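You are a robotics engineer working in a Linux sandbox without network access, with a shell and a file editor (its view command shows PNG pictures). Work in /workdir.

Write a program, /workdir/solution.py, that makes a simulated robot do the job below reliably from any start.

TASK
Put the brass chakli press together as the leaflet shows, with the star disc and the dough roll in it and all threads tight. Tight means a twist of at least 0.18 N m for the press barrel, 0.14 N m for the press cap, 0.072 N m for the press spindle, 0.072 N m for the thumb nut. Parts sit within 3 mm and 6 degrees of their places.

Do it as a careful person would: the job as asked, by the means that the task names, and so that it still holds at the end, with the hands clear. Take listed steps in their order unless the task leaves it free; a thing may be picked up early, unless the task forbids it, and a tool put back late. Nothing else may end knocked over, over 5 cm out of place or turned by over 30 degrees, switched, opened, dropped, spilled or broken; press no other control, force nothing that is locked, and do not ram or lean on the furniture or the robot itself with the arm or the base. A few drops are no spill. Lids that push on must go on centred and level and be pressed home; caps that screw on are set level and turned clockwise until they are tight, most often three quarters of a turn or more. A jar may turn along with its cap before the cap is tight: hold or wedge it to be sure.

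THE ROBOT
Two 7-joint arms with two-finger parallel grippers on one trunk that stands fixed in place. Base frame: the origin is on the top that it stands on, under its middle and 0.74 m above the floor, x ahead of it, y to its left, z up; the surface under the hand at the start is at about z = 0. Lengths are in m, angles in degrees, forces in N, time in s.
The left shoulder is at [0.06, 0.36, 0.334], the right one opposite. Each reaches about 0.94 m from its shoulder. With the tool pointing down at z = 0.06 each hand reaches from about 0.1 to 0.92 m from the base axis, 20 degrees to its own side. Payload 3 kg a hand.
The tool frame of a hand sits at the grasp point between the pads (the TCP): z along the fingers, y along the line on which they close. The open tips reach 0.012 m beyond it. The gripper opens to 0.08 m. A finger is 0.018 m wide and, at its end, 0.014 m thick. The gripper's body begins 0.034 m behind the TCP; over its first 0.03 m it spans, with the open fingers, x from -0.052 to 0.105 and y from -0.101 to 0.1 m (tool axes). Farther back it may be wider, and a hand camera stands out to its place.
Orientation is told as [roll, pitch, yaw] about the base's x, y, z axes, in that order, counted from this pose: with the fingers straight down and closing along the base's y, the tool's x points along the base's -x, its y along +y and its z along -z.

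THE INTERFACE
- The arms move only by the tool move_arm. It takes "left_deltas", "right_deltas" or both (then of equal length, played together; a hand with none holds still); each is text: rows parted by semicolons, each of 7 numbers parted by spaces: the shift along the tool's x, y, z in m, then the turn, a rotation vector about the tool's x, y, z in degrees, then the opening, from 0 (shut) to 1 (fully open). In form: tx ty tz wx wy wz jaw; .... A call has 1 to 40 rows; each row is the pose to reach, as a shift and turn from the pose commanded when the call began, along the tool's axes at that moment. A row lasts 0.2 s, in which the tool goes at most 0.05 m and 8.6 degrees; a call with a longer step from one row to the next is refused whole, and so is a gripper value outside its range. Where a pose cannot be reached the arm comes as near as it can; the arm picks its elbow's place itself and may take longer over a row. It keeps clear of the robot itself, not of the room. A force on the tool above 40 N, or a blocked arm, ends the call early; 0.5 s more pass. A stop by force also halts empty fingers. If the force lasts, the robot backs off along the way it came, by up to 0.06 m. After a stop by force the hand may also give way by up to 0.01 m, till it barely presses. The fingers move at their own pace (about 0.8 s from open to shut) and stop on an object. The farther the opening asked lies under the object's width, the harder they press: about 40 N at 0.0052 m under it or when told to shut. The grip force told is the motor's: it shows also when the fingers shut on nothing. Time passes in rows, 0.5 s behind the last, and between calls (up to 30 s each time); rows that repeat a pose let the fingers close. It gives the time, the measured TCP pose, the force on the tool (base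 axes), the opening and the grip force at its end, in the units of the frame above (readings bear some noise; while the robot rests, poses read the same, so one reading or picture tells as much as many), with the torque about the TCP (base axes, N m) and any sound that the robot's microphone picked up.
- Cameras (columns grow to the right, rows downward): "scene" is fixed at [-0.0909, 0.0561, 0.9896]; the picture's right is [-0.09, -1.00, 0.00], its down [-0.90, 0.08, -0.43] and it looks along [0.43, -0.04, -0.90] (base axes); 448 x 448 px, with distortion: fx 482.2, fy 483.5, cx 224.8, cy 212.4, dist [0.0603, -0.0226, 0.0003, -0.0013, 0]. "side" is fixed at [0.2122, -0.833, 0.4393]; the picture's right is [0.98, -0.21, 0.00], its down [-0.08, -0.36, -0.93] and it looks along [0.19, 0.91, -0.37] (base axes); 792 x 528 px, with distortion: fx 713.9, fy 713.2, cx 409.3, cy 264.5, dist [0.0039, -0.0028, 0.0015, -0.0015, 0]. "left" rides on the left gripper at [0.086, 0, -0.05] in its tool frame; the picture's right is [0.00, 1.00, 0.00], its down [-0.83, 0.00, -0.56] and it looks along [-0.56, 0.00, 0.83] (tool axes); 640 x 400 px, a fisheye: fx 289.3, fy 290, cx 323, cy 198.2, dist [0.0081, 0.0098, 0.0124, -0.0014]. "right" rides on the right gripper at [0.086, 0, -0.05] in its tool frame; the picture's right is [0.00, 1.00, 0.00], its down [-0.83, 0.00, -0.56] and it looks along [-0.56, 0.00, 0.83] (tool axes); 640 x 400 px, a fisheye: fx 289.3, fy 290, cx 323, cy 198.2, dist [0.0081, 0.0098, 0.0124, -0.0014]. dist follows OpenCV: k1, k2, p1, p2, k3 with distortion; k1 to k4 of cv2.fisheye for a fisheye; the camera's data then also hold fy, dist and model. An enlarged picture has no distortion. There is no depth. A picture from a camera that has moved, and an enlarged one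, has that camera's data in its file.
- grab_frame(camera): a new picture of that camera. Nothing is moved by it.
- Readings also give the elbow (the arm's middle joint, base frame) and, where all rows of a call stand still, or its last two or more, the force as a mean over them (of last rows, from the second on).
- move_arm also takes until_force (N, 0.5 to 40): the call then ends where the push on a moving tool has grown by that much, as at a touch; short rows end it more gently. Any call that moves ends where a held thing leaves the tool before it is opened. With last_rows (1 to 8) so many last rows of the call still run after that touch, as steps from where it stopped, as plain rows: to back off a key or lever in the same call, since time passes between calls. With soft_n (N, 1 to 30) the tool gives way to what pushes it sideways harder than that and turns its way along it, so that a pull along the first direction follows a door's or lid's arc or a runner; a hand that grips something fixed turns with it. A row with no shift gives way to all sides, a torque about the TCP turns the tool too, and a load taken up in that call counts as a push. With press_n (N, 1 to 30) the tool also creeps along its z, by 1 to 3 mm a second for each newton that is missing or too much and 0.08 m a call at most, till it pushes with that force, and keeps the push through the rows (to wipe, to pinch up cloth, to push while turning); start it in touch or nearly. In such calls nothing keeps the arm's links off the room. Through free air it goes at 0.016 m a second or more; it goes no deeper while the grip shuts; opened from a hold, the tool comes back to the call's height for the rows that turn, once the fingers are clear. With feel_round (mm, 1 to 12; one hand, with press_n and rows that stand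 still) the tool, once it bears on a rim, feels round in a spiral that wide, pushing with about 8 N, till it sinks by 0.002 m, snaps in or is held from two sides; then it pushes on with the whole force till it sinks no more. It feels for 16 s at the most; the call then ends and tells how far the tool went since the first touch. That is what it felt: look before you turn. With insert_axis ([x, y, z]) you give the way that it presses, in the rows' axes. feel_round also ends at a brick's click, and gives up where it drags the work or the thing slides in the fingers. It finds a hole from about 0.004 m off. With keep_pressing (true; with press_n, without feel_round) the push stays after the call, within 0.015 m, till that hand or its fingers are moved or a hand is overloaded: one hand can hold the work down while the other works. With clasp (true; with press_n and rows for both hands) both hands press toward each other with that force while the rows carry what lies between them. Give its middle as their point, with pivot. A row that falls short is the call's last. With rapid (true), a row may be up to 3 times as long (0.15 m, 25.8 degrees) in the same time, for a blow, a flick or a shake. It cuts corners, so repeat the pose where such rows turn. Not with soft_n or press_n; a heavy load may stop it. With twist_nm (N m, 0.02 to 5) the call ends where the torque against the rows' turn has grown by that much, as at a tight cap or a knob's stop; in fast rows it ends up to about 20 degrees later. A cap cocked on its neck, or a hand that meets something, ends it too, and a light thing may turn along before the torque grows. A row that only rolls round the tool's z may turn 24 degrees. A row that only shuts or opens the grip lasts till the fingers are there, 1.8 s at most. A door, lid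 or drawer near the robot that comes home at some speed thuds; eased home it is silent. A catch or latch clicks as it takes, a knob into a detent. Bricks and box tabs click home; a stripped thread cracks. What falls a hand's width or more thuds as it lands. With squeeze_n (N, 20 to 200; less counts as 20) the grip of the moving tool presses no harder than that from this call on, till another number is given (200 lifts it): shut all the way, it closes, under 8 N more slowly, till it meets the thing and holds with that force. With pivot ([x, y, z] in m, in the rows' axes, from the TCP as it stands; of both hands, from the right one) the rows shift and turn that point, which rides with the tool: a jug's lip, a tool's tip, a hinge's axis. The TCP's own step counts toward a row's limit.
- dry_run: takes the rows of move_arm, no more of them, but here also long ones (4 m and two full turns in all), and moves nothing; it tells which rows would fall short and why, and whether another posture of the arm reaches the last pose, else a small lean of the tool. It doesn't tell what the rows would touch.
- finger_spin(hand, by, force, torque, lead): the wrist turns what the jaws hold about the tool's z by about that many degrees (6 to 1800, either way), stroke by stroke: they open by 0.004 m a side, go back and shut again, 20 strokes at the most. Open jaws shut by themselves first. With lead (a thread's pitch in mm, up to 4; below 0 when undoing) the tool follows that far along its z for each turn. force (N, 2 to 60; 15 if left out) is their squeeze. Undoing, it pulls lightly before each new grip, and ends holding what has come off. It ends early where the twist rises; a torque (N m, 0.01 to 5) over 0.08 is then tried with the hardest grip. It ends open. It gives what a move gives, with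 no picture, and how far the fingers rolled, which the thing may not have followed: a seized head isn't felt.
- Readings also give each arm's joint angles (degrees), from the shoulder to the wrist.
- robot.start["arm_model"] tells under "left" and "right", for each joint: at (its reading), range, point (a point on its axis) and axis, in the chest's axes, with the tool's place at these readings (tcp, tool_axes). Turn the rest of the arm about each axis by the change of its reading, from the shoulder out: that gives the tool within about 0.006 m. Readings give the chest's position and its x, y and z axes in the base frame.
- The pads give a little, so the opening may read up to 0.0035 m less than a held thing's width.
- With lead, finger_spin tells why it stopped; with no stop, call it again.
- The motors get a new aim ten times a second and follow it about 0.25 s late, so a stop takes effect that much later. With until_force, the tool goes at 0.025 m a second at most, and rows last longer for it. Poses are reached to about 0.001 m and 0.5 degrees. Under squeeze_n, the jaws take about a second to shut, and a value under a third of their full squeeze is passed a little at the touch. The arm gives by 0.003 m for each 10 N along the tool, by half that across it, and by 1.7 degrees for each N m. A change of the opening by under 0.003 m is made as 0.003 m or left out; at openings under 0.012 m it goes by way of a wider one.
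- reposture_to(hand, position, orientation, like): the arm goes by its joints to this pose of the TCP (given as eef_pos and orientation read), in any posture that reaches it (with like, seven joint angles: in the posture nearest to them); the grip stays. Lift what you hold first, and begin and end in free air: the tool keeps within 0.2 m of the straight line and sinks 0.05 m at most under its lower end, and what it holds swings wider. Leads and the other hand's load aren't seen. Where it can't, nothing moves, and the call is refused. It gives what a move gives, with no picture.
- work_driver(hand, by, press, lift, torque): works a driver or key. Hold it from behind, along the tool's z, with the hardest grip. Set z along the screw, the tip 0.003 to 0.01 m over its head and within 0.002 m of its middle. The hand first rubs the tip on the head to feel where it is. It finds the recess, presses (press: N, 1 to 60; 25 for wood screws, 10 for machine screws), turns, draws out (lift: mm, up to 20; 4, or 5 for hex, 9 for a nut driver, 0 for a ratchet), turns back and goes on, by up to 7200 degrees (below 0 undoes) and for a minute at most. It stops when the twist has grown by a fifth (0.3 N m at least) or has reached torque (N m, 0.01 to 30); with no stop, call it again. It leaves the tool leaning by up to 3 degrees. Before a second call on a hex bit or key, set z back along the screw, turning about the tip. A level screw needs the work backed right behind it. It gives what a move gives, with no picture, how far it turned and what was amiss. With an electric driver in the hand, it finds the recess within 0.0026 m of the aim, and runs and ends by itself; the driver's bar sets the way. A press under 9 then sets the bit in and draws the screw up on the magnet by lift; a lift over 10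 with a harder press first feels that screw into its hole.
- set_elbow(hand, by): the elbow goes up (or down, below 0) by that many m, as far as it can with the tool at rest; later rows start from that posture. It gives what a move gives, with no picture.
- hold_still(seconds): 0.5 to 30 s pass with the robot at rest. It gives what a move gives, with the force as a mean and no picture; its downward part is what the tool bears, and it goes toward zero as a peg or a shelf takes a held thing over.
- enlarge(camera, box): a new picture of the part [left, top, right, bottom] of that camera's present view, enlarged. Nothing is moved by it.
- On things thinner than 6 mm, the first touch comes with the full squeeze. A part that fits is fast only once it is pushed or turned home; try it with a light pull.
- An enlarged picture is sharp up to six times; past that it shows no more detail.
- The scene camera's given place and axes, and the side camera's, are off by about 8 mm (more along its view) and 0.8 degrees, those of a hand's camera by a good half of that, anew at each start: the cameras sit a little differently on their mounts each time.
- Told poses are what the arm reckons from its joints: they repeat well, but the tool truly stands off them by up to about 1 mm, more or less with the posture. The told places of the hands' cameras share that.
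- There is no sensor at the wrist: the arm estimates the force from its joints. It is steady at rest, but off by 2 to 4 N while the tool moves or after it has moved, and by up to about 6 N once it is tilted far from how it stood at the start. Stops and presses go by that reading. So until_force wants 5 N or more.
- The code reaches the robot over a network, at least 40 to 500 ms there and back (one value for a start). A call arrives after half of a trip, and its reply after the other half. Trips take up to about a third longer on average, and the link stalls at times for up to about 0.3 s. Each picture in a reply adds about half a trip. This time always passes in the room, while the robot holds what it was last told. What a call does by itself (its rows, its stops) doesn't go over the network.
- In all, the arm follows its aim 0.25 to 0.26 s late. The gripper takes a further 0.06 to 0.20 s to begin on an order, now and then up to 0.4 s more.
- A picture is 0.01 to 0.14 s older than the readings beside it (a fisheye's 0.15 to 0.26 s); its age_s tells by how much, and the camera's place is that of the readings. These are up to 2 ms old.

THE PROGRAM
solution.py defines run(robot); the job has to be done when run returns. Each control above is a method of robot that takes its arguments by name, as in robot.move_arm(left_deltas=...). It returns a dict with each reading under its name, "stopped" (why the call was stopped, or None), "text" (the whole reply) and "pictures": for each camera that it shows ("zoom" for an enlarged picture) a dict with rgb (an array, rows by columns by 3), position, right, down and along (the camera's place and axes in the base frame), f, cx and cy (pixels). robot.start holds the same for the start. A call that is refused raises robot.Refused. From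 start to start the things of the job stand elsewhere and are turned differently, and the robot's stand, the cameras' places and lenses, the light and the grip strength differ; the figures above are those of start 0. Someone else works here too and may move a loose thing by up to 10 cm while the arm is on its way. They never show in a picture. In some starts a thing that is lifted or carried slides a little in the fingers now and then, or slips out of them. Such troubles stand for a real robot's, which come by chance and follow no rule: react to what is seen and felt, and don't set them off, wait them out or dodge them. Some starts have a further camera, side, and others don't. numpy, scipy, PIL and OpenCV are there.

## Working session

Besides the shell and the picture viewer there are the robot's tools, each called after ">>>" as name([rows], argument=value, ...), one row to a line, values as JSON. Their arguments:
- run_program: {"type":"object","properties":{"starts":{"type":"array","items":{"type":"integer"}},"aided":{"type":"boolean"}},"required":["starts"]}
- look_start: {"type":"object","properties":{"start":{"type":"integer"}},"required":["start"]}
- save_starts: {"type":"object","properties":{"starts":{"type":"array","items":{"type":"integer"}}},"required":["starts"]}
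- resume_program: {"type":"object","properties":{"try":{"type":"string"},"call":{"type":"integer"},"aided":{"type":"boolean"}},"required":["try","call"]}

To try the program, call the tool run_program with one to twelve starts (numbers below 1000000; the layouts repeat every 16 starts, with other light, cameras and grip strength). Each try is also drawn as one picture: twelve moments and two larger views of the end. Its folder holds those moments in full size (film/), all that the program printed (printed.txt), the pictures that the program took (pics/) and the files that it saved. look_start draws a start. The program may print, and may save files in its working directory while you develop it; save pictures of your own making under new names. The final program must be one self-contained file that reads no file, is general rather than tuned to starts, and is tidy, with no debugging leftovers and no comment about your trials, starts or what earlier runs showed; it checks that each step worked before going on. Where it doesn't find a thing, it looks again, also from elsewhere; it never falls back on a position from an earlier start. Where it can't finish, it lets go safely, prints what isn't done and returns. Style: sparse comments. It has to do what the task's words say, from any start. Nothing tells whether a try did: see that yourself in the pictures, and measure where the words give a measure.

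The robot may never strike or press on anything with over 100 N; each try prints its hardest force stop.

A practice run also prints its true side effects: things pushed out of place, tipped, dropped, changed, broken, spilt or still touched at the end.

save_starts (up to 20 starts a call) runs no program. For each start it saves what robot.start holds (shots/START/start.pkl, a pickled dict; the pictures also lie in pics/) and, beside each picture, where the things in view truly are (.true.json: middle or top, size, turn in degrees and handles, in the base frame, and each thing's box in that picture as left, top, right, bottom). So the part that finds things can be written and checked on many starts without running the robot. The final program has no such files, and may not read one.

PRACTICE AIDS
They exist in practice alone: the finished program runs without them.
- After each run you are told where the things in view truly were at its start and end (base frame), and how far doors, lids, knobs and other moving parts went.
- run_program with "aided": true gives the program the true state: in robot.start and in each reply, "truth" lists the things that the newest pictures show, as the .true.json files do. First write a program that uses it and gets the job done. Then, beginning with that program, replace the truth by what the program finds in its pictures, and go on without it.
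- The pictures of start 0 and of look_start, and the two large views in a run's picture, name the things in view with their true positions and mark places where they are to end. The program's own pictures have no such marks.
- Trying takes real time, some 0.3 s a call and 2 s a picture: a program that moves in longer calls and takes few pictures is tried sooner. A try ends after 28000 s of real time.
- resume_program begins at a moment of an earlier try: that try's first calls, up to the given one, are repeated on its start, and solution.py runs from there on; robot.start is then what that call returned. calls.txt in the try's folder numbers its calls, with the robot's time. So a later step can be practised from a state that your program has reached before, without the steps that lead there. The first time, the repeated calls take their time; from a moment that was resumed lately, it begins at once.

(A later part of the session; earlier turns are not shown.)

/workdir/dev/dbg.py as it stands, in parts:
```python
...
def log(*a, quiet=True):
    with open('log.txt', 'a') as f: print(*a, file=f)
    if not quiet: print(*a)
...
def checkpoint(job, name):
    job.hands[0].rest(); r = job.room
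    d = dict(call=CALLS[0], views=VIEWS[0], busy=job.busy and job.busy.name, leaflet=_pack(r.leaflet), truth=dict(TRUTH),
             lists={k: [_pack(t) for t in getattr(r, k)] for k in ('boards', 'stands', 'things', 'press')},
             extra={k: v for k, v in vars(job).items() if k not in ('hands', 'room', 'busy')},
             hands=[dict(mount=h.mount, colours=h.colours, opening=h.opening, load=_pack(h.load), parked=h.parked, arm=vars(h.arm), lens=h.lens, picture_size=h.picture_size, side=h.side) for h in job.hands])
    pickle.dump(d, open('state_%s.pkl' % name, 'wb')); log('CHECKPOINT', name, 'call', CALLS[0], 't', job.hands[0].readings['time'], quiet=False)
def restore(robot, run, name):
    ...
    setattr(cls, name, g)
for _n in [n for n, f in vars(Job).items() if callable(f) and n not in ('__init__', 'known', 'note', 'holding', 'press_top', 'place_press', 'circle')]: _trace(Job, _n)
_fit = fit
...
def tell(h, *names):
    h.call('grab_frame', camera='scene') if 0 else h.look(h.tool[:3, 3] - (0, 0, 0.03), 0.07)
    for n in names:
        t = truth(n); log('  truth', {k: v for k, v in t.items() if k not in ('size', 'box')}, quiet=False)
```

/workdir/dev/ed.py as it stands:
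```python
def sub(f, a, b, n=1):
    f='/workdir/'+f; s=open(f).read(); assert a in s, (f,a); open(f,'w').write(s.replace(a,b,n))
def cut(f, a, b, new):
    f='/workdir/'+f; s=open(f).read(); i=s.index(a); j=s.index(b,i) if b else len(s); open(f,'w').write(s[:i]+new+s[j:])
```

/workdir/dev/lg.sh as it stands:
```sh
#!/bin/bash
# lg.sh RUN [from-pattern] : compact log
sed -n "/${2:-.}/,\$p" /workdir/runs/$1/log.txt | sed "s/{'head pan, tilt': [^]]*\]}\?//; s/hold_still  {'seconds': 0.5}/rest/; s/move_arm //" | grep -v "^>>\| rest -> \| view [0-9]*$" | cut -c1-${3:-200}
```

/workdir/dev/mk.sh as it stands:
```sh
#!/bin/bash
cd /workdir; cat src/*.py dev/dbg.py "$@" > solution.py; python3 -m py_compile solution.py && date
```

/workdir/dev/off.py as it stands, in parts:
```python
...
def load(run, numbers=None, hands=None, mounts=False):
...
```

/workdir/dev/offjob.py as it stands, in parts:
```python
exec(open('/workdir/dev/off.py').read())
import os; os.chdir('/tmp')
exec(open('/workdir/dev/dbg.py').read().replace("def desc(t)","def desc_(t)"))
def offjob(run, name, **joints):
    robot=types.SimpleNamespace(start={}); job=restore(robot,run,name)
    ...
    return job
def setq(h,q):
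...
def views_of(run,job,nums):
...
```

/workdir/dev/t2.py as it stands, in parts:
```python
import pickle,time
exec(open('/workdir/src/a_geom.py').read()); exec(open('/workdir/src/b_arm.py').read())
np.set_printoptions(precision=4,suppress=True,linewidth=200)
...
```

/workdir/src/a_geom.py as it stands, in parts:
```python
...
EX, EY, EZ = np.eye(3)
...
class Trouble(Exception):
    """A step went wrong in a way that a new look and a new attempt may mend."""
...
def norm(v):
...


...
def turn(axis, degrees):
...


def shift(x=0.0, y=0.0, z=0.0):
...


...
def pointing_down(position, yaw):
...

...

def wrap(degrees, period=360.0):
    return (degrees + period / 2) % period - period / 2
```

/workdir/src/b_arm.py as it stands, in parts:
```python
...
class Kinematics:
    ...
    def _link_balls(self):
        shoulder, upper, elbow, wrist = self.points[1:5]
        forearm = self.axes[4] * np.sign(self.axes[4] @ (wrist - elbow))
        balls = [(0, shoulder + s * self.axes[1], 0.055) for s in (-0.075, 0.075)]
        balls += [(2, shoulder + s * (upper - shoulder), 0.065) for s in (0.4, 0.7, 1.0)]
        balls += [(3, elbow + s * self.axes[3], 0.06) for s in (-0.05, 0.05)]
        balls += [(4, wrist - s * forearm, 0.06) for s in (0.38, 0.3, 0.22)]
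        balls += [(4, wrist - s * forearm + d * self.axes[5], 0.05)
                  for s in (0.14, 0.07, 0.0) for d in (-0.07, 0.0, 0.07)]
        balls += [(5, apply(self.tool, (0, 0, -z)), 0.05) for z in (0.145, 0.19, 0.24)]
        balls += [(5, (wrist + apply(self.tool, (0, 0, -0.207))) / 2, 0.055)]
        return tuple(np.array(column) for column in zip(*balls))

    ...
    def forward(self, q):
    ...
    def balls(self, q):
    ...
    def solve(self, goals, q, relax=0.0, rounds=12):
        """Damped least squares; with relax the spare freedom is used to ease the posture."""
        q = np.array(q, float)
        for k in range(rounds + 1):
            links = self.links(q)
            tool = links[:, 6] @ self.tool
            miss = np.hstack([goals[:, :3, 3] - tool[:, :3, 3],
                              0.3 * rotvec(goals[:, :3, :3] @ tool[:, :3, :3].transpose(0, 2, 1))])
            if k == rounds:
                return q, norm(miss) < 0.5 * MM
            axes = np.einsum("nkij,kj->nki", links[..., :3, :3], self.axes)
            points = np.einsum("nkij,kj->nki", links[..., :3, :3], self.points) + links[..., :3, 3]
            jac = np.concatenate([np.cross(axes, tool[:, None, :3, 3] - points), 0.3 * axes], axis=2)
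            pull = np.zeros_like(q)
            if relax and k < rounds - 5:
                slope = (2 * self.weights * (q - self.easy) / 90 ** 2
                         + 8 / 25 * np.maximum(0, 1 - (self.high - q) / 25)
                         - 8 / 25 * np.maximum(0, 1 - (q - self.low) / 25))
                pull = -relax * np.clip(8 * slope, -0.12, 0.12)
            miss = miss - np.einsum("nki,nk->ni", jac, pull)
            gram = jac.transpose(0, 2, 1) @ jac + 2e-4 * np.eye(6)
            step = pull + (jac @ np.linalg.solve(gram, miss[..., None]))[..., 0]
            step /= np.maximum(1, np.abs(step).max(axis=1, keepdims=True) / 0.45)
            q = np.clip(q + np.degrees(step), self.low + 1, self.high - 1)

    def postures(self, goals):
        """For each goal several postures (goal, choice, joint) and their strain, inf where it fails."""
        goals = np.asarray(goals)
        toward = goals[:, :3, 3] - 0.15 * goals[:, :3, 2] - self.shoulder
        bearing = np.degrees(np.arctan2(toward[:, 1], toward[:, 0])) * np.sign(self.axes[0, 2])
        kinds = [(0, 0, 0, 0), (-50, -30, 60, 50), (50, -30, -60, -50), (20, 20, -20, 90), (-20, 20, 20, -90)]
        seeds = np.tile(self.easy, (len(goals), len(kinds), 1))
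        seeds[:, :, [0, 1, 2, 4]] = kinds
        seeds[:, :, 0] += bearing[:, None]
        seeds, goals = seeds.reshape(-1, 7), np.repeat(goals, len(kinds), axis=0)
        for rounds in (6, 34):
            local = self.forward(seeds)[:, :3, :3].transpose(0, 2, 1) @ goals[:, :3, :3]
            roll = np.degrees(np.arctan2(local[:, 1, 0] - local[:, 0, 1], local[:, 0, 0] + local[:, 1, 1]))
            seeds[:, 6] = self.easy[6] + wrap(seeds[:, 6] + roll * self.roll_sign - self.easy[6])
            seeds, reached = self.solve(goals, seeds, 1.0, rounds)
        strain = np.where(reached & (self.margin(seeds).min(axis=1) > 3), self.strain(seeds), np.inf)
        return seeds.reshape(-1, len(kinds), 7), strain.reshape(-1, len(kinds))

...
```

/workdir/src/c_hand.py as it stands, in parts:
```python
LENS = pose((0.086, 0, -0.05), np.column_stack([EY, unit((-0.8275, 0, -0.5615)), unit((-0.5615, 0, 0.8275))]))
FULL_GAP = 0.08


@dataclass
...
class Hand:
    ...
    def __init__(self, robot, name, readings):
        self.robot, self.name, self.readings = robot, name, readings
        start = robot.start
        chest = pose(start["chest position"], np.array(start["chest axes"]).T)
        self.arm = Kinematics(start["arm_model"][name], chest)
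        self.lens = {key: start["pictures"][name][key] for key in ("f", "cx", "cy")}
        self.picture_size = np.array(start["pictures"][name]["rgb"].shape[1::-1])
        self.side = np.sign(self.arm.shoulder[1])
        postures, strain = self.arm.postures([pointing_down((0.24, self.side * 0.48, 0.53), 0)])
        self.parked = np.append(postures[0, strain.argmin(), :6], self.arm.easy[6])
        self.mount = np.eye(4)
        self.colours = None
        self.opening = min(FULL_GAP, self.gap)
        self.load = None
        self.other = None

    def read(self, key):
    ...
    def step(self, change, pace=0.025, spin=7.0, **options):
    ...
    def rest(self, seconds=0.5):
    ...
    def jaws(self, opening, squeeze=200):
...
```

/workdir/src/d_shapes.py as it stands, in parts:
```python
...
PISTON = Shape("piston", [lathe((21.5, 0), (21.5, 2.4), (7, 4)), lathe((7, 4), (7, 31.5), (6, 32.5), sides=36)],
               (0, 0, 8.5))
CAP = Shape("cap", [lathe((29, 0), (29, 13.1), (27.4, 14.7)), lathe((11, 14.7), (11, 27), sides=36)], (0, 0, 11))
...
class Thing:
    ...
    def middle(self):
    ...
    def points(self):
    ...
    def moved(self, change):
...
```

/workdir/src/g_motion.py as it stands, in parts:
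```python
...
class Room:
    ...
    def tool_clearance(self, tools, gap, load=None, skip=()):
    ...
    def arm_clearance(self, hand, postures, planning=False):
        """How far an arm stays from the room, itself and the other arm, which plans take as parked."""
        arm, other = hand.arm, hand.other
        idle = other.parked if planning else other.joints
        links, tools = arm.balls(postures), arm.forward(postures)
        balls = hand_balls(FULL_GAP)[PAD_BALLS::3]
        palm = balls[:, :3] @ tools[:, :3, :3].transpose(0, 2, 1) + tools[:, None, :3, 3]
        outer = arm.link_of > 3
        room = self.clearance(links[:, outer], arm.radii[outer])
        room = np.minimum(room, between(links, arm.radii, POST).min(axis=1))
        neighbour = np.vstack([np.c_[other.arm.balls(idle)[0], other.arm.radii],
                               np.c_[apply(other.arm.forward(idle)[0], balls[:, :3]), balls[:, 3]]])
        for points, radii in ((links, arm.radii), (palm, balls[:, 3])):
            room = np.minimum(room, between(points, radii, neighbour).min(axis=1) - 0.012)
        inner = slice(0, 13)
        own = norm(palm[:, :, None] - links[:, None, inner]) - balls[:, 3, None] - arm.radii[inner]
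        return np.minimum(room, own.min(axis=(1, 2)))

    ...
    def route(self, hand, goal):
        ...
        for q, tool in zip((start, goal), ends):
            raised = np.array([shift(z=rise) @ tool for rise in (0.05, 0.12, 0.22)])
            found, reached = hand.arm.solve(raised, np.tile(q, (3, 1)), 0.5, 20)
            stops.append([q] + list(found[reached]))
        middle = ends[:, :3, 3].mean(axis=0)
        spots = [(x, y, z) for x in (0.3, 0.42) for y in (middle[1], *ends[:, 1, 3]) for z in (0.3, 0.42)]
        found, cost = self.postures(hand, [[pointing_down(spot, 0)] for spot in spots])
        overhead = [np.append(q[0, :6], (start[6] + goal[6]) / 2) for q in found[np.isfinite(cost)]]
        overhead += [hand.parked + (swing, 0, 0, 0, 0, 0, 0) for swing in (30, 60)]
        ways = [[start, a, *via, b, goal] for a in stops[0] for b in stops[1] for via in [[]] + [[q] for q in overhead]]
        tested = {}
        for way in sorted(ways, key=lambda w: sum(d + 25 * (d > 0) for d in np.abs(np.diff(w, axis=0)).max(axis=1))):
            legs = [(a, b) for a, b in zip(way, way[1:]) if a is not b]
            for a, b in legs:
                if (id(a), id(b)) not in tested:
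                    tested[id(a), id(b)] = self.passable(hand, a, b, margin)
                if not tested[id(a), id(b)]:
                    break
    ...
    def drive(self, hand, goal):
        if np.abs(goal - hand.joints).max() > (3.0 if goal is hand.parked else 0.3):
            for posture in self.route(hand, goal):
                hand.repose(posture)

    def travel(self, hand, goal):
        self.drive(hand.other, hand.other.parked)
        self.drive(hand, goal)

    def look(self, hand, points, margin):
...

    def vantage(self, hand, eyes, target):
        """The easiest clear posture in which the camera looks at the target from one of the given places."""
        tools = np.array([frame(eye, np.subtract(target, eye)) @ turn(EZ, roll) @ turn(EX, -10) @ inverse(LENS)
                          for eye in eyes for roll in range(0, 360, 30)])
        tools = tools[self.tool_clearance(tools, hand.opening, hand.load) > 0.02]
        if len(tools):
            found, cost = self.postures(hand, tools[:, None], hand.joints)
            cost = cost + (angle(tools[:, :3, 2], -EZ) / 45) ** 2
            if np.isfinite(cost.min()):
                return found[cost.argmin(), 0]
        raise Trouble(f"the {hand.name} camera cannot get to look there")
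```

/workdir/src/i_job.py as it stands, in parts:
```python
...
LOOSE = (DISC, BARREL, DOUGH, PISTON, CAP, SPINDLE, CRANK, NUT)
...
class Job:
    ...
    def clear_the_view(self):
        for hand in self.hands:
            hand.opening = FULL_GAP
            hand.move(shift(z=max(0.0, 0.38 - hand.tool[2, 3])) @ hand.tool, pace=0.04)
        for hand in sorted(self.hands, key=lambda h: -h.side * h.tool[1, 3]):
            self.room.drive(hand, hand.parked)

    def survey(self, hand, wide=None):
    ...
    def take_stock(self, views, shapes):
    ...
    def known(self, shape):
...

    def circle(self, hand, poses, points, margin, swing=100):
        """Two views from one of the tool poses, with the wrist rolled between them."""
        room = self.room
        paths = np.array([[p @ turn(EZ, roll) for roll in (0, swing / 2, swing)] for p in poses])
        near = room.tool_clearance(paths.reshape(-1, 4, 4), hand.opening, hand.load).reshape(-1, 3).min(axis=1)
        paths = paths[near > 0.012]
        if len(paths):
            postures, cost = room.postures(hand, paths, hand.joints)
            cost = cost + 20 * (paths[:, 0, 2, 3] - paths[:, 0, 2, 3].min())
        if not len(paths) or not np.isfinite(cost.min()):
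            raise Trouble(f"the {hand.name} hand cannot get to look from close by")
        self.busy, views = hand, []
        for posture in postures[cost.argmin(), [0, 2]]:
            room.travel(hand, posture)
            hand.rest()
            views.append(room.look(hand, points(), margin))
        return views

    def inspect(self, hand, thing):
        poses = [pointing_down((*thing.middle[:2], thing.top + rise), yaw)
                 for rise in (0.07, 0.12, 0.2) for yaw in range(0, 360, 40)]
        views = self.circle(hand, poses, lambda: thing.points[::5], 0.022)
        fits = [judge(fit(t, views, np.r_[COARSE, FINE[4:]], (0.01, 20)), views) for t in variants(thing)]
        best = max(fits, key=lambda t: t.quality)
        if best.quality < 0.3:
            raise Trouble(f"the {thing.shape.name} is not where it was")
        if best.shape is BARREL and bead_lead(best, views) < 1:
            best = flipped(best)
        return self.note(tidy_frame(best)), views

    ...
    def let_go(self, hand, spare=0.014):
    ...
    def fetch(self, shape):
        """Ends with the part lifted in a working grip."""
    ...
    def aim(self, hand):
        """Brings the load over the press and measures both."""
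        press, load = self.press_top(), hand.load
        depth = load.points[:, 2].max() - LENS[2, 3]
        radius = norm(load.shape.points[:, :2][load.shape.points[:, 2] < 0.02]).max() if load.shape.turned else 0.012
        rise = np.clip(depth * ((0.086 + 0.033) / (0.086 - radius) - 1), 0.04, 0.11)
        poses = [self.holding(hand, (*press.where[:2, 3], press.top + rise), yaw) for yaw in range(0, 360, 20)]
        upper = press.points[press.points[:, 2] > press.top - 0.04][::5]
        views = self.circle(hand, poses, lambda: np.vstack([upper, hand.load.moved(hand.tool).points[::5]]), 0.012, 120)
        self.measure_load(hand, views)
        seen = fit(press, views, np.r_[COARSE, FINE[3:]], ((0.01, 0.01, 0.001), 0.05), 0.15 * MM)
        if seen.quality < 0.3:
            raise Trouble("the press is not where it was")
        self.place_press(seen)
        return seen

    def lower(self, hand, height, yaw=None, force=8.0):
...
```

View /workdir/dev/v.png

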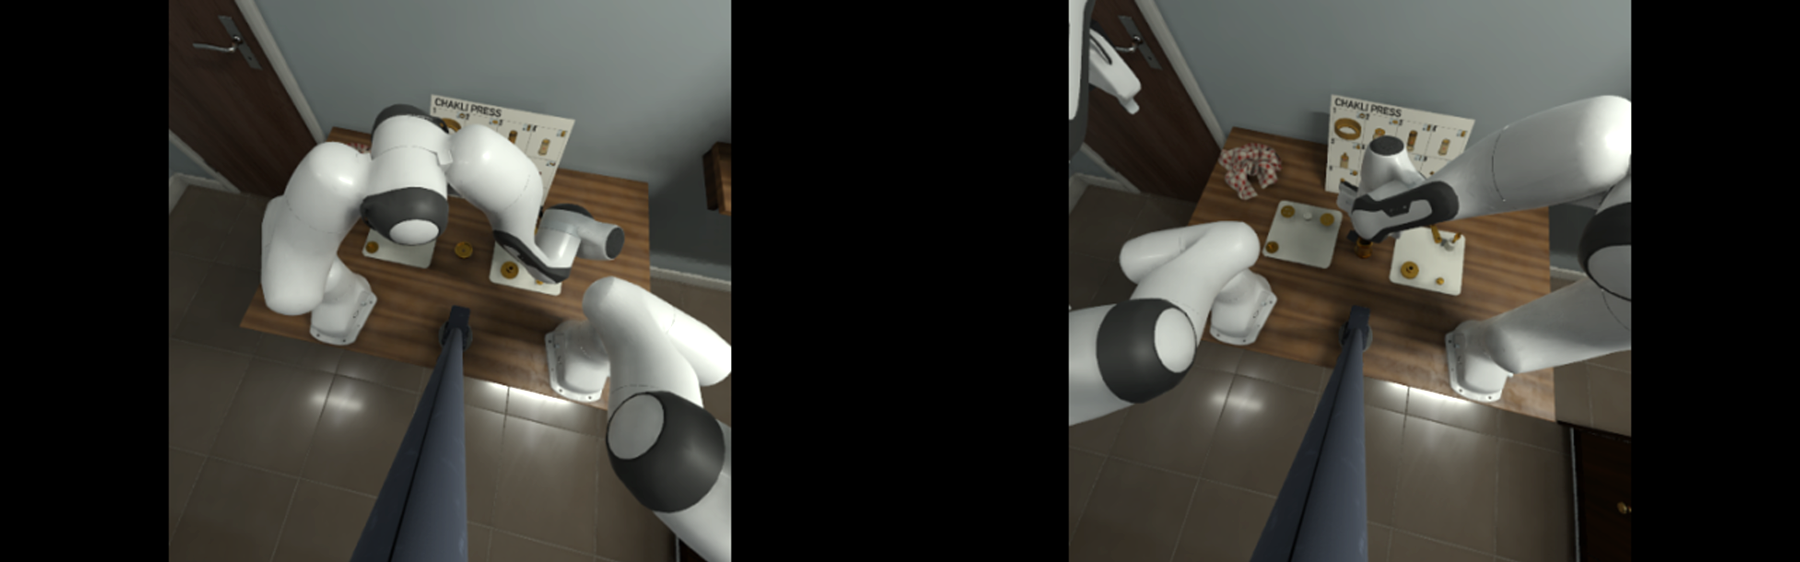

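```bash
cd /workdir && cat > /tmp/p.py <<'EOF'
exec(open('/workdir/dev/ed.py').read())
sub('src/b_arm.py','''        balls += [(4, wrist - s * forearm + d * self.axes[5], 0.05)
                  for s in (0.14, 0.07, 0.0) for d in (-0.07, 0.0, 0.07)]''','''        balls += [(4, wrist - s * forearm - d * np.sign(shoulder[1]) * self.axes[5], 0.05)
                  for s in (0.14, 0.07, 0.0) for d in (0.0, 0.07)]''')
sub('src/b_arm.py','if relax and k < rounds - 5:','if np.any(relax) and k < rounds - 5:')
sub('src/b_arm.py','pull = -relax * np.clip(8 * slope, -0.12, 0.12)','pull = -np.reshape(relax, (-1, 1)) * np.clip(8 * slope, -0.12, 0.12)')
sub('src/b_arm.py','''kinds = [(0, 0, 0, 0), (-50, -30, 60, 50), (50, -30, -60, -50), (20, 20, -20, 90), (-20, 20, 20, -90)]''',
'''kinds = [(0, 0, 0, 0), (-50, -30, 60, 50), (50, -30, -60, -50), (20, 20, -20, 90), (-20, 20, 20, -90),
                 (-25, 45, 45, -45), (25, 45, -45, 45)]
        relax = np.tile([1, 1, 1, 1, 1, 0, 0], len(goals))''')
sub('src/b_arm.py','self.solve(goals, seeds, 1.0, rounds)','self.solve(goals, seeds, relax, rounds)')
sub('src/g_motion.py','inner = slice(0, 13)','inner = slice(0, 10)')
EOF
python3 /tmp/p.py; python3 - <<'EOF'
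exec(open('/workdir/dev/offjob.py').read())
job=offjob('014_start12','dough'); L,R=job.hands; room=job.room
t=job.known(PISTON)
for z in (0.043,0.11,0.16,0.24):
    T=np.array([pointing_down((*t.middle[:2],z),yaw) for yaw in range(0,360,40)])
    q,c=room.postures(R,T[:,None])
    print(z,np.round(c,1), np.round(q[c.argmin(),0]))
print(len(R.arm.radii), R.arm.link_of)
EOF
```

```text
0.043 [2.1 1.7 1.6 1.5 1.5 1.6 1.7 1.9 inf] [ 45.  62.  42.  82. -46.  54. -61.]
0.11 [inf inf inf inf inf inf inf inf inf] [70. 44.  8. 86. -8. 50. 81.]
0.16 [inf inf inf inf inf inf inf inf inf] [69. 40. 10. 86. -8. 54. 81.]
0.24 [1.5 1.2 inf inf 1.1 1.1 1.6 inf inf] [ 63.  35.  17.  83. -11.  63. -78.]
20 [0 0 2 2 2 3 3 4 4 4 4 4 4 4 4 4 5 5 5 5]
```

```bash
cd /workdir && python3 - <<'EOF'
exec(open('/workdir/dev/offjob.py').read())
job=offjob('014_start12','dough'); L,R=job.hands; room=job.room
room.things=[]; room.stands=[]; room.press=[]
for park in ([-23,-59,-5,135,-4,103,-45],[20,-45,0,105,0,120,-45],[35,-55,0,110,0,125,-45],[10,-55,0,115,0,120,-45]):
  L.parked=np.array(park,float); print(park, L.arm.forward(L.parked)[0,:3,3], L.arm.balls(L.parked)[0][[5,10,14]].round(2).tolist())
  for y in (0.2,0.26,0.32,0.38,0.44):
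    row=[]
    for x in (0.15,0.18,0.21,0.24,0.27,0.3,0.33):
      ok=''
      for h in (R,L):
        n=0
        for z in (0.04,0.11):
          T=np.array([pointing_down((x,y,z),yaw) for yaw in range(0,360,60)])
          T=T[room.tool_clearance(T,0.05)>0.002]
          n+= len(T)>0 and np.isfinite(room.postures(h,T[:,None])[1]).any()
        ok+=h.name[0].upper() if n==2 else h.name[0] if n==1 else '.'
      row.append(ok)
    print('  ',y,row)
EOF
```

```text
[-23, -59, -5, 135, -4, 103, -45] [0.2414 0.4808 0.5335] [[-0.13, 0.23, 0.57], [0.04, 0.38, 0.71], [0.16, 0.44, 0.74]]
   0.2 ['rl', 'Rl', 'Rl', 'Rl', 'Rl', 'Rl', 'RL']
   0.26 ['..', '.l', 'Rl', 'Rl', 'Rl', 'Rl', 'Rl']
   0.32 ['..', '..', 'rl', 'rl', 'Rl', 'Rl', 'Rl']
   0.38 ['..', '..', '..', 'rl', 'rl', 'Rl', 'Rl']
   0.44 ['..', '..', '.l', '.l', '.l', '.l', '.l']
[20, -45, 0, 105, 0, 120, -45] [0.261  0.2868 0.6723] [[-0.11, 0.37, 0.62], [0.06, 0.36, 0.81], [0.18, 0.32, 0.88]]
   0.2 ['Rl', 'Rl', 'Rl', 'Rl', 'Rl', 'Rl', 'RL']
   0.26 ['..', 'Rl', 'Rl', 'Rl', 'Rl', 'Rl', 'Rl']
   0.32 ['..', '..', 'Rl', 'Rl', 'Rl', 'Rl', 'Rl']
   0.38 ['..', '..', '..', 'Rl', 'Rl', 'Rl', 'Rl']
   0.44 ['..', '..', '.l', '.l', '.l', '.l', '.l']
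[35, -55, 0, 110, 0, 125, -45] [0.1775 0.2776 0.6637] [[-0.14, 0.44, 0.58], [0.01, 0.39, 0.79], [0.11, 0.33, 0.87]]
   0.2 ['Rl', 'Rl', 'Rl', 'Rl', 'Rl', 'Rl', 'RL']
   0.26 ['..', 'Rl', 'Rl', 'Rl', 'Rl', 'Rl', 'Rl']
   0.32 ['..', '..', 'Rl', 'Rl', 'Rl', 'Rl', 'Rl']
   0.38 ['..', '..', '..', 'Rl', 'Rl', 'Rl', 'Rl']
   0.44 ['..', '..', '.l', '.l', '.l', '.l', '.l']
[10, -55, 0, 115, 0, 120, -45] [0.2249 0.3309 0.6393] [[-0.16, 0.35, 0.58], [0.02, 0.37, 0.78], [0.14, 0.35, 0.85]]
   0.2 ['Rl', 'Rl', 'Rl', 'Rl', 'Rl', 'Rl', 'RL']
   0.26 ['..', 'Rl', 'Rl', 'Rl', 'Rl', 'Rl', 'Rl']
   0.32 ['..', '..', 'Rl', 'Rl', 'Rl', 'Rl', 'Rl']
   0.38 ['..', '..', '..', 'Rl', 'Rl', 'Rl', 'Rl']
   0.44 ['..', '..', '.l', '.l', '.l', '.l', '.l']
```

```bash
cd /workdir && cat > /tmp/p.py <<'EOF'
exec(open('/workdir/dev/ed.py').read())
cut('src/c_hand.py','''        postures, strain = self.arm.postures([pointing_down((0.24''','''        self.mount = np.eye(4)''','')
sub('src/c_hand.py','''FULL_GAP = 0.08
''','''FULL_GAP = 0.08
PARKED = np.array([20.0, -45.0, 0.0, 105.0, 0.0, 120.0, -45.0])
''')
sub('src/g_motion.py','idle = other.parked if planning','idle = PARKED if planning')
sub('src/g_motion.py','''        overhead += [hand.parked + (swing, 0, 0, 0, 0, 0, 0) for swing in (30, 60)]
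''','''        overhead.append(PARKED)
''')
sub('src/g_motion.py','goal is hand.parked','goal is PARKED')
sub('src/g_motion.py','self.drive(hand.other, hand.other.parked)','self.drive(hand.other, PARKED)')
sub('src/i_job.py','self.room.drive(hand, hand.parked)','self.room.drive(hand, PARKED)')
sub('dev/dbg.py',' parked=h.parked,','')
sub('dev/offjob.py','h.parked','PARKED')
EOF
python3 /tmp/p.py; grep -n parked src/*.py
cat > dev/e8.py <<'EOF'
def run(robot):
    job = restore(robot, '014_start12', 'dough'); room = job.room; h = job.busy
    h = job.fetch(PISTON); job.aim(h); checkpoint(job, 'piston_aimed')
    log('touch', job.lower(h, 0.098, force=5)); log('touch', job.lower(h, 0.075, force=5)); checkpoint(job, 'piston_in')
    job.let_go(h, 0.008); h.step(shift(z=-0.05), pace=0.015); h.rest(); tell(h, 'piston', 'dough')
    room.press.append(Thing(PISTON, room.press[0].where @ shift(z=0.0546))); checkpoint(job, 'piston')
    h = job.fetch(CAP); job.aim(h); checkpoint(job, 'cap_aimed')
    log('touch', job.lower(h, 0.098)); log('touch', job.lower(h, 0.08)); h.rest(); tell(h, 'cap', 'ring'); checkpoint(job, 'cap_on')
EOF
dev/mk.sh dev/e8.py
```

```text
src/g_motion.py:60:        """How far an arm stays from the room, itself and the other arm, which plans take as parked."""
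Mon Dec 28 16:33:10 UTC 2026
```

>>> resume_program(try="runs/014_start12", call=238, aided=true)

```text
start 12: the program crashed; ended at 338 s after 1 calls; force stops 0; side effects: none; picture: runs/015_start12/film.png
truly, at the start (base frame, m): press ring middle [0.285, 0.03, 0.007], turned -90.0 degrees; star disc middle [0.365, 0.245, 0.023], turned -90.0 degrees; dough roll middle [0.279, 0.235, 0.033], turned 11.0 degrees; press piston middle [0.229, 0.332, 0.025], turned -54.0 degrees; press crank middle [0.401, -0.197, 0.03], turned 25.0 degrees; press barrel middle [0.387, -0.121, 0.033], turned 62.0 degrees; press cap middle [0.245, -0.13, 0.022], turned 158.0 degrees; press spindle middle [0.36, -0.25, 0.059], turned 90.0 degrees; thumb nut middle [0.228, -0.23, 0.017], turned -64.0 degrees; chakli press leaflet middle [0.581, 0.002, 0.133], turned -91.0 degrees; sieve disc middle [0.365, 0.175, 0.023], turned -90.0 degrees; white crank board middle [0.305, -0.185, 0.022], turned -90.0 degrees; ribbon disc middle [0.365, 0.315, 0.023], turned -90.0 degrees; white disc board middle [0.305, 0.245, 0.011], turned -90.0 degrees
truly, at the end (base frame, m): press ring middle [0.285, 0.031, 0.007], turned -161.0 degrees; dough roll middle [0.286, 0.031, 0.03], turned -129.0 degrees; press piston middle [0.229, 0.332, 0.025], turned -54.0 degrees; press crank middle [0.401, -0.197, 0.03], turned 25.0 degrees; press barrel middle [0.285, 0.031, 0.05], turned -73.0 degrees; press cap middle [0.245, -0.13, 0.022], turned 158.0 degrees; press spindle middle [0.36, -0.25, 0.059], turned 90.0 degrees; thumb nut middle [0.228, -0.23, 0.017], turned -64.0 degrees; sieve disc middle [0.365, 0.175, 0.023], turned -90.0 degrees; white crank board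 middle [0.305, -0.185, 0.022], turned -90.0 degrees; white disc board middle [0.305, 0.245, 0.011], turned -90.0 degrees; chakli press leaflet middle [0.581, 0.002, 0.133], turned -91.0 degrees; ribbon disc middle [0.365, 0.315, 0.023], turned -90.0 degrees
Traceback (most recent call last):
  File "solution.py", line 1583, in run
    h = job.fetch(PISTON); job.aim(h); checkpoint(job, 'piston_aimed')
  File "solution.py", line 1563, in g
    try: r = f(self, *a, **k)
             ~^^^^^^^^^^^^^^^
  File "solution.py", line 1434, in fetch
    thing, views = self.inspect(hand, self.known(shape))
                   ~~~~~~~~~~~~^^^^^^^^^^^^^^^^^^^^^^^^^
  File "solution.py", line 1563, in g
    try: r = f(self, *a, **k)
             ~^^^^^^^^^^^^^^^
  File "solution.py", line 1360, in inspect
    views = self.circle(hand, poses, lambda: thing.points[::5], 0.022)
  File "solution.py", line 1349, in circle
    raise Trouble(f"the {hand.name} hand cannot get to look from close by")
<run_path>.Trouble: the right hand cannot get to look from close by
```

```bash
cd /workdir; dev/lg.sh $(ls runs | tail -1) . 180 | sed 's/ 0 0 0 0 0 / /' | grep -v reposture
```

```text
<< plan_pick 0.2s piston     foot [228.  332.1   7.6] lean 0.2 axis [-0.001  0.003  1.   ] head 0.0 q 0.96 | pick right cost 1.0 around 135 slant 0 open 30
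   #239 1 rows to 0 1 {'squeeze_n': 200} -> r t338.2 p[0.295, 0.028, 0.1582] o[-0.1, 7.6, -20.0] F[-0.6, 0.2, -1.6] Tz-0.05 gap0.0799 g0 q[33, 3, 24, 145, 11, 35, 68]  
<< inspect TROUBLE the right hand cannot get to look from close by
<< fetch TROUBLE the right hand cannot get to look from close by
```

```bash
cd /workdir && cat > /tmp/p.py <<'EOF'
exec(open('/workdir/dev/ed.py').read())
cut('src/i_job.py','''    def circle(self''','''        fits = [judge''','''    def views_from(self, hand, postures, points, margin):
        self.busy, views = hand, []
        for posture in postures:
            self.room.travel(hand, posture)
            hand.rest()
            views.append(self.room.look(hand, points(), margin))
        return views

    def close_views(self, hand, thing):
        room = self.room
        poses = [pointing_down((*thing.middle[:2], thing.top + rise), yaw)
                 for rise in (0.07, 0.12) for yaw in range(0, 360, 40)]
        postures = room.circle(hand, poses, 100)
        if postures is None:
            eyes = thing.middle + np.vstack([ring_of(8, 0.1, 0.17), ring_of(8, 0.12, 0.26)])
            first = room.vantage(hand, eyes, thing.middle)
            taken = (hand.arm.forward(first)[0] @ LENS)[:3, 3]
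            postures = first, room.vantage(hand, eyes[norm((eyes - taken)[:, :2]) > 0.1], thing.middle)
        return self.views_from(hand, postures, lambda: thing.points[::5], 0.022)

    def inspect(self, hand, thing):
        views = self.close_views(hand, thing)
''')
sub('src/i_job.py','''        views = self.circle(hand, poses, lambda: np.vstack([upper, hand.load.moved(hand.tool).points[::5]]), 0.012, 120)
''','''        postures = self.room.circle(hand, poses, 120)
        if postures is None:
            raise Trouble(f"the {hand.name} hand cannot get over the press")
        views = self.views_from(hand, postures, lambda: np.vstack([upper, hand.load.moved(hand.tool).points[::5]]), 0.012)
''')
sub('src/g_motion.py','''    def vantage(self''','''    def circle(self, hand, tools, swing):
        """Two clear postures at the lowest of some tool poses, with the wrist rolled between them, or None."""
        paths = np.array([[tool @ turn(EZ, roll) for roll in (0, swing / 2, swing)] for tool in tools])
        near = self.tool_clearance(paths.reshape(-1, 4, 4), hand.opening, hand.load)
        paths = paths[near.reshape(-1, 3).min(axis=1) > 0.012]
        if len(paths):
            postures, cost = self.postures(hand, paths, hand.joints)
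            if np.isfinite(cost.min()):
                return postures[np.argmin(cost + 20 * paths[:, 0, 2, 3]), [0, 2]]
        return None

    def vantage(self''')
sub('src/a_geom.py','''def wrap(''','''def ring_of(count, radius, z=0.0):
    a = np.linspace(0, 2 * np.pi, count, endpoint=False)
    return np.column_stack([radius * np.cos(a), radius * np.sin(a), np.full(count, z)])


def wrap(''')
sub('dev/dbg.py',"'circle')","'views_from', 'close_views')")
EOF
python3 /tmp/p.py; dev/mk.sh dev/e8.py
```

```text
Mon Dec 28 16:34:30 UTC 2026
```

>>> resume_program(try="runs/014_start12", call=238, aided=true)

```text
start 12: the program crashed; ended at 356 s after 12 calls; force stops 0; side effects: none; picture: runs/016_start12/film.png
truly, at the start (base frame, m): press ring middle [0.285, 0.03, 0.007], turned -90.0 degrees; star disc middle [0.365, 0.245, 0.023], turned -90.0 degrees; dough roll middle [0.279, 0.235, 0.033], turned 11.0 degrees; press piston middle [0.229, 0.332, 0.025], turned -54.0 degrees; press crank middle [0.401, -0.197, 0.03], turned 25.0 degrees; press barrel middle [0.387, -0.121, 0.033], turned 62.0 degrees; press cap middle [0.245, -0.13, 0.022], turned 158.0 degrees; press spindle middle [0.36, -0.25, 0.059], turned 90.0 degrees; thumb nut middle [0.228, -0.23, 0.017], turned -64.0 degrees; chakli press leaflet middle [0.581, 0.002, 0.133], turned -91.0 degrees; sieve disc middle [0.365, 0.175, 0.023], turned -90.0 degrees; white crank board middle [0.305, -0.185, 0.022], turned -90.0 degrees; ribbon disc middle [0.365, 0.315, 0.023], turned -90.0 degrees; white disc board middle [0.305, 0.245, 0.011], turned -90.0 degrees
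truly, at the end (base frame, m): press ring middle [0.285, 0.031, 0.007], turned -161.0 degrees; dough roll middle [0.286, 0.031, 0.03], turned -129.0 degrees; press piston middle [0.263, 0.239, 0.025], turned -54.0 degrees; press crank middle [0.401, -0.197, 0.03], turned 25.0 degrees; press barrel middle [0.285, 0.031, 0.05], turned -73.0 degrees; press cap middle [0.245, -0.13, 0.022], turned 158.0 degrees; press spindle middle [0.36, -0.25, 0.059], turned 90.0 degrees; thumb nut middle [0.228, -0.23, 0.017], turned -64.0 degrees; white disc board middle [0.305, 0.245, 0.011], turned -90.0 degrees; ribbon disc middle [0.365, 0.315, 0.023], turned -90.0 degrees; sieve disc middle [0.365, 0.175, 0.023], turned -90.0 degrees; checked cloth middle [0.521, 0.495, 0.018], its own corners [[0.556, 0.396, 0.001], [0.459, 0.438, 0.001], [0.415, 0.445, 0.002], [0.58, 0.636, 0.004]], 29% lying open
Traceback (most recent call last):
  File "solution.py", line 1602, in run
    h = job.fetch(PISTON); job.aim(h); checkpoint(job, 'piston_aimed')
  File "solution.py", line 1582, in g
    try: r = f(self, *a, **k)
             ~^^^^^^^^^^^^^^^
  File "solution.py", line 1456, in fetch
    self.pick_up(thing, pick, views)
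    ~~~~~~~~~~~~^^^^^^^^^^^^^^^^^^^^
  File "solution.py", line 1582, in g
    try: r = f(self, *a, **k)
             ~^^^^^^^^^^^^^^^
  File "solution.py", line 1403, in pick_up
    raise Trouble(f"the {shape.name} is not where it was")
<run_path>.Trouble: the piston is not where it was
```

```bash
cd /workdir; dev/lg.sh $(ls runs | tail -1) . 180 | sed 's/ 0 0 0 0 0 / /' | grep -v reposture
```

```text
<< plan_pick 0.2s piston     foot [228.  332.1   7.6] lean 0.2 axis [-0.001  0.003  1.   ] head 0.0 q 0.96 | pick right cost 1.0 around 135 slant 0 open 30
   #239 1 rows to 0 1 {'squeeze_n': 200} -> r t338.2 p[0.295, 0.028, 0.1582] o[-0.1, 7.6, -20.0] F[-0.5, 0.3, -1.4] Tz-0.05 gap0.0799 g0 q[33, 3, 24, 145, 11, 35, 68]  
      fit(inspect) piston     foot [228.5 332.5   9.1] lean 0.3 axis [ 0.004 -0.003  1.   ] head 1.2 q 1.00
<< inspect 0.6s piston     foot [228.5 332.5   9.1] lean 0.3 axis [ 0.004 -0.003  1.   ] head 0.0 q 1.00
<< plan_pick 0.2s piston     foot [228.5 332.5   9.1] lean 0.3 axis [ 0.004 -0.003  1.   ] head 0.0 q 1.00 | pick right cost 0.9 around 150 slant 0 open 30
   #247 1 rows to 0 0.38 {'squeeze_n': 200} -> r t351.6 p[0.2692, 0.3032, 0.2237] o[-11.9, 2.2, -152.8] F[0.2, 0.3, -1.4] Tz-0.08 gap0.0299 g0 q[50, 29, 24, 100, -6, 43, 
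      fit(pick_up) piston     foot [228.5 332.5   9.1] lean 0.3 axis [ 0.004 -0.003  1.   ] head 0.0 q 0.00
<< pick_up TROUBLE the piston is not where it was
<< fetch TROUBLE the piston is not where it was
```

```bash
cd /workdir
cat > dev/e8.py <<'EOF'
def run(robot):
    job = restore(robot, '014_start12', 'dough'); room = job.room; h = job.busy
    try: job.fetch(PISTON)
    except Trouble:
        h.step(shift(z=-0.05), pace=0.015); h.jaws(0.08)
        views = job.survey(job.hands[1]) + job.survey(job.hands[0]); job.take_stock(views, LOOSE[3:])
    h = job.fetch(PISTON); job.aim(h); checkpoint(job, 'piston_aimed')
    log('touch', job.lower(h, 0.098, force=5)); log('touch', job.lower(h, 0.075, force=5)); checkpoint(job, 'piston_in')
    job.let_go(h, 0.008); h.step(shift(z=-0.05), pace=0.015); h.rest(); tell(h, 'piston', 'dough')
    room.press.append(Thing(PISTON, room.press[0].where @ shift(z=0.0546))); checkpoint(job, 'piston')
    h = job.fetch(CAP); job.aim(h); checkpoint(job, 'cap_aimed')
    log('touch', job.lower(h, 0.098)); log('touch', job.lower(h, 0.08)); h.rest(); tell(h, 'cap', 'ring'); checkpoint(job, 'cap_on')
EOF
dev/mk.sh dev/e8.py
```

```text
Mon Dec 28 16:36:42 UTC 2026
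```

>>> resume_program(try="runs/014_start12", call=238, aided=true)

```text
start 12: the program crashed; ended at 433 s after 60 calls; force stops 0; side effects: none; picture: runs/017_start12/film.png
truly, at the start (base frame, m): press ring middle [0.285, 0.03, 0.007], turned -90.0 degrees; star disc middle [0.365, 0.245, 0.023], turned -90.0 degrees; dough roll middle [0.279, 0.235, 0.033], turned 11.0 degrees; press piston middle [0.229, 0.332, 0.025], turned -54.0 degrees; press crank middle [0.401, -0.197, 0.03], turned 25.0 degrees; press barrel middle [0.387, -0.121, 0.033], turned 62.0 degrees; press cap middle [0.245, -0.13, 0.022], turned 158.0 degrees; press spindle middle [0.36, -0.25, 0.059], turned 90.0 degrees; thumb nut middle [0.228, -0.23, 0.017], turned -64.0 degrees; chakli press leaflet middle [0.581, 0.002, 0.133], turned -91.0 degrees; sieve disc middle [0.365, 0.175, 0.023], turned -90.0 degrees; white crank board middle [0.305, -0.185, 0.022], turned -90.0 degrees; ribbon disc middle [0.365, 0.315, 0.023], turned -90.0 degrees; white disc board middle [0.305, 0.245, 0.011], turned -90.0 degrees
truly, at the end (base frame, m): press ring middle [0.285, 0.031, 0.007], turned -161.0 degrees; dough roll middle [0.286, 0.031, 0.03], turned -129.0 degrees; press piston middle [0.264, 0.239, 0.025], turned -42.0 degrees; press crank middle [0.401, -0.197, 0.03], turned 25.0 degrees; press barrel middle [0.285, 0.031, 0.05], turned -73.0 degrees; press cap middle [0.245, -0.13, 0.022], turned 158.0 degrees; press spindle middle [0.36, -0.25, 0.059], turned 90.0 degrees; thumb nut middle [0.228, -0.23, 0.017], turned -64.0 degrees; sieve disc middle [0.365, 0.175, 0.023], turned -90.0 degrees; white disc board middle [0.305, 0.245, 0.011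], turned -90.0 degrees; white crank board middle [0.305, -0.185, 0.022], turned -90.0 degrees; chakli press leaflet middle [0.581, 0.002, 0.133], turned -91.0 degrees; ribbon disc middle [0.365, 0.315, 0.023], turned -90.0 degrees
Traceback (most recent call last):
  File "solution.py", line 1606, in run
    h = job.fetch(PISTON); job.aim(h); checkpoint(job, 'piston_aimed')
                           ~~~~~~~^^^
  File "solution.py", line 1582, in g
    try: r = f(self, *a, **k)
             ~^^^^^^^^^^^^^^^
  File "solution.py", line 1494, in aim
    self.measure_load(hand, views)
    ~~~~~~~~~~~~~~~~~^^^^^^^^^^^^^
  File "solution.py", line 1582, in g
    try: r = f(self, *a, **k)
             ~^^^^^^^^^^^^^^^
  File "solution.py", line 1424, in measure_load
    raise Trouble(f"the {load.shape.name} is not in the hand as it was")
<run_path>.Trouble: the piston is not in the hand as it was
```

```bash
cd /workdir; dev/lg.sh $(ls runs | tail -1) "<< take_stock" 180 | sed 's/ 0 0 0 0 0 / /' | grep -v reposture
```

```text
<< take_stock 8.8s piston     foot [262.2 238.8   7.9] lean 0.1 axis [0.001 0.001 1.   ] head -0.0 q 0.98
      crank      foot [ 374.5 -208.6    6.1] lean 1.6 axis [0.001 0.027 1.   ] head 24.6 q 0.76
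      thumb nut  foot [ 228.4 -229.     7.3] lean 6.6 axis [ 0.067 -0.093  0.993] head 0.4 q 0.89
      cap        foot [ 246.1 -129.8    5.9] lean 3.3 axis [-0.057  0.008  0.998] head 0.0 q 0.72
      spindle    foot [ 361.  -249.2    6.8] lean 0.4 axis [-0.006 -0.003  1.   ] head -0.0 q 0.61
<< plan_pick 0.2s piston     foot [262.2 238.8   7.9] lean 0.1 axis [0.001 0.001 1.   ] head -0.0 q 0.98 | pick right cost 0.4 around 120 slant 0 open 30
   #273 1 rows to 0 1 {'squeeze_n': 200} -> r t395.7 p[0.2613, -0.2867, 0.6723] o[-0.1, 0.2, 65.1] F[0.0, -0.6, -1.2] Tz0.12 gap0.0801 g0 q[20, -45, 0, 105, 0, 120, -45] 
      fit(inspect) piston     foot [262.1 239.3   8.6] lean 0.1 axis [-0.001 -0.     1.   ] head 0.9 q 0.98
<< inspect 0.3s piston     foot [262.1 239.3   8.6] lean 0.1 axis [-0.001 -0.     1.   ] head -0.0 q 0.98
<< plan_pick 0.2s piston     foot [262.1 239.3   8.6] lean 0.1 axis [-0.001 -0.     1.   ] head -0.0 q 0.98 | pick right cost 0.4 around 120 slant 0 open 30
   #282 1 rows to 0 0.38 {'squeeze_n': 200} -> r t410.4 p[0.263, 0.239, 0.1105] o[-0.1, 0.2, 19.9] F[0.6, 0.2, -0.4] Tz0.05 gap0.0297 g0 q[72, 32, 0, 109, 0, 40, 51]  
      fit(pick_up) piston     foot [262.1 239.4   8.2] lean 0.5 axis [ 0.003 -0.008  1.   ] head -0.0 q 0.99
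      fit(pick_up) piston     foot [262.1 239.3   8.6] lean 0.1 axis [ 0.    -0.002  1.   ] head 0.2 q 0.98
   #286 9 rows to -0.0004 -0 0.0409 -0.13 -0.22 -0.18 0.38 {'until_force': 8.0} -> r t417.2 p[0.262, 0.2398, 0.0526] o[-0.2, 0.1, 120.0] F[-0.1, 0.2, -0.6] Tz-0.16 gap0.0297 g0 q[5
   #287 4 rows to 0.0004 0.0002 0.006 -0.13 -0.22 -0.18 0.38 {'until_force': 8.0} -> r t418.6 p[0.2621, 0.2393, 0.0465] o[0.2, -0.5, 120.5] F[-0.9, -0.6, -1.1] Tz-0.23 gap0.0297 g0
   #288 2 rows to 0.0001 0 0.0029 0.27 0.38 0.32 0.38 {'until_force': 8.0} -> r t419.6 p[0.2622, 0.2391, 0.0433] o[-0.1, -0.1, 120.1] F[-0.3, -0.3, -0.9] Tz-0.21 gap0.0297 g0 q[59,
   #289 1 rows to 0 0 {'squeeze_n': 200} -> r t420.8 p[0.2619, 0.239, 0.0443] o[-0.1, -0.1, 120.1] F[-0.2, -0.6, 0.6] Tz-0.20 gap0.0128 g45 q[59, 40, 12, 107, -14, 34, -4
   #291 2 rows to -0 -0 -0.012 0 0 0 0  -> r t423.0 p[0.2626, 0.2385, 0.0556] o[-0.1, -0.1, 120.1] F[0.2, -0.3, -2.2] Tz-0.02 gap0.0128 g45 q[59, 39, 13, 108, -14, 35, -40]  
   #292 4 rows to -0.0001 -0.0001 -0.058 0 0 0 0  -> r t424.6 p[0.2627, 0.239, 0.114] o[0.0, -0.1, 120.1] F[0.0, 0.8, -0.3] Tz-0.15 gap0.0000 g35 q[59, 32, 13, 109, -11, 40, -42] S
<< pick_up 0.1s 
<< fetch 0.8s 
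      fit(measure_load) piston     foot [-0.2  0.  35.7] lean 180.0 axis [ 0.    -0.001 -1.   ] head -60.1 q 0.00
<< measure_load TROUBLE the piston is not in the hand as it was
<< aim TROUBLE the piston is not in the hand as it was
```

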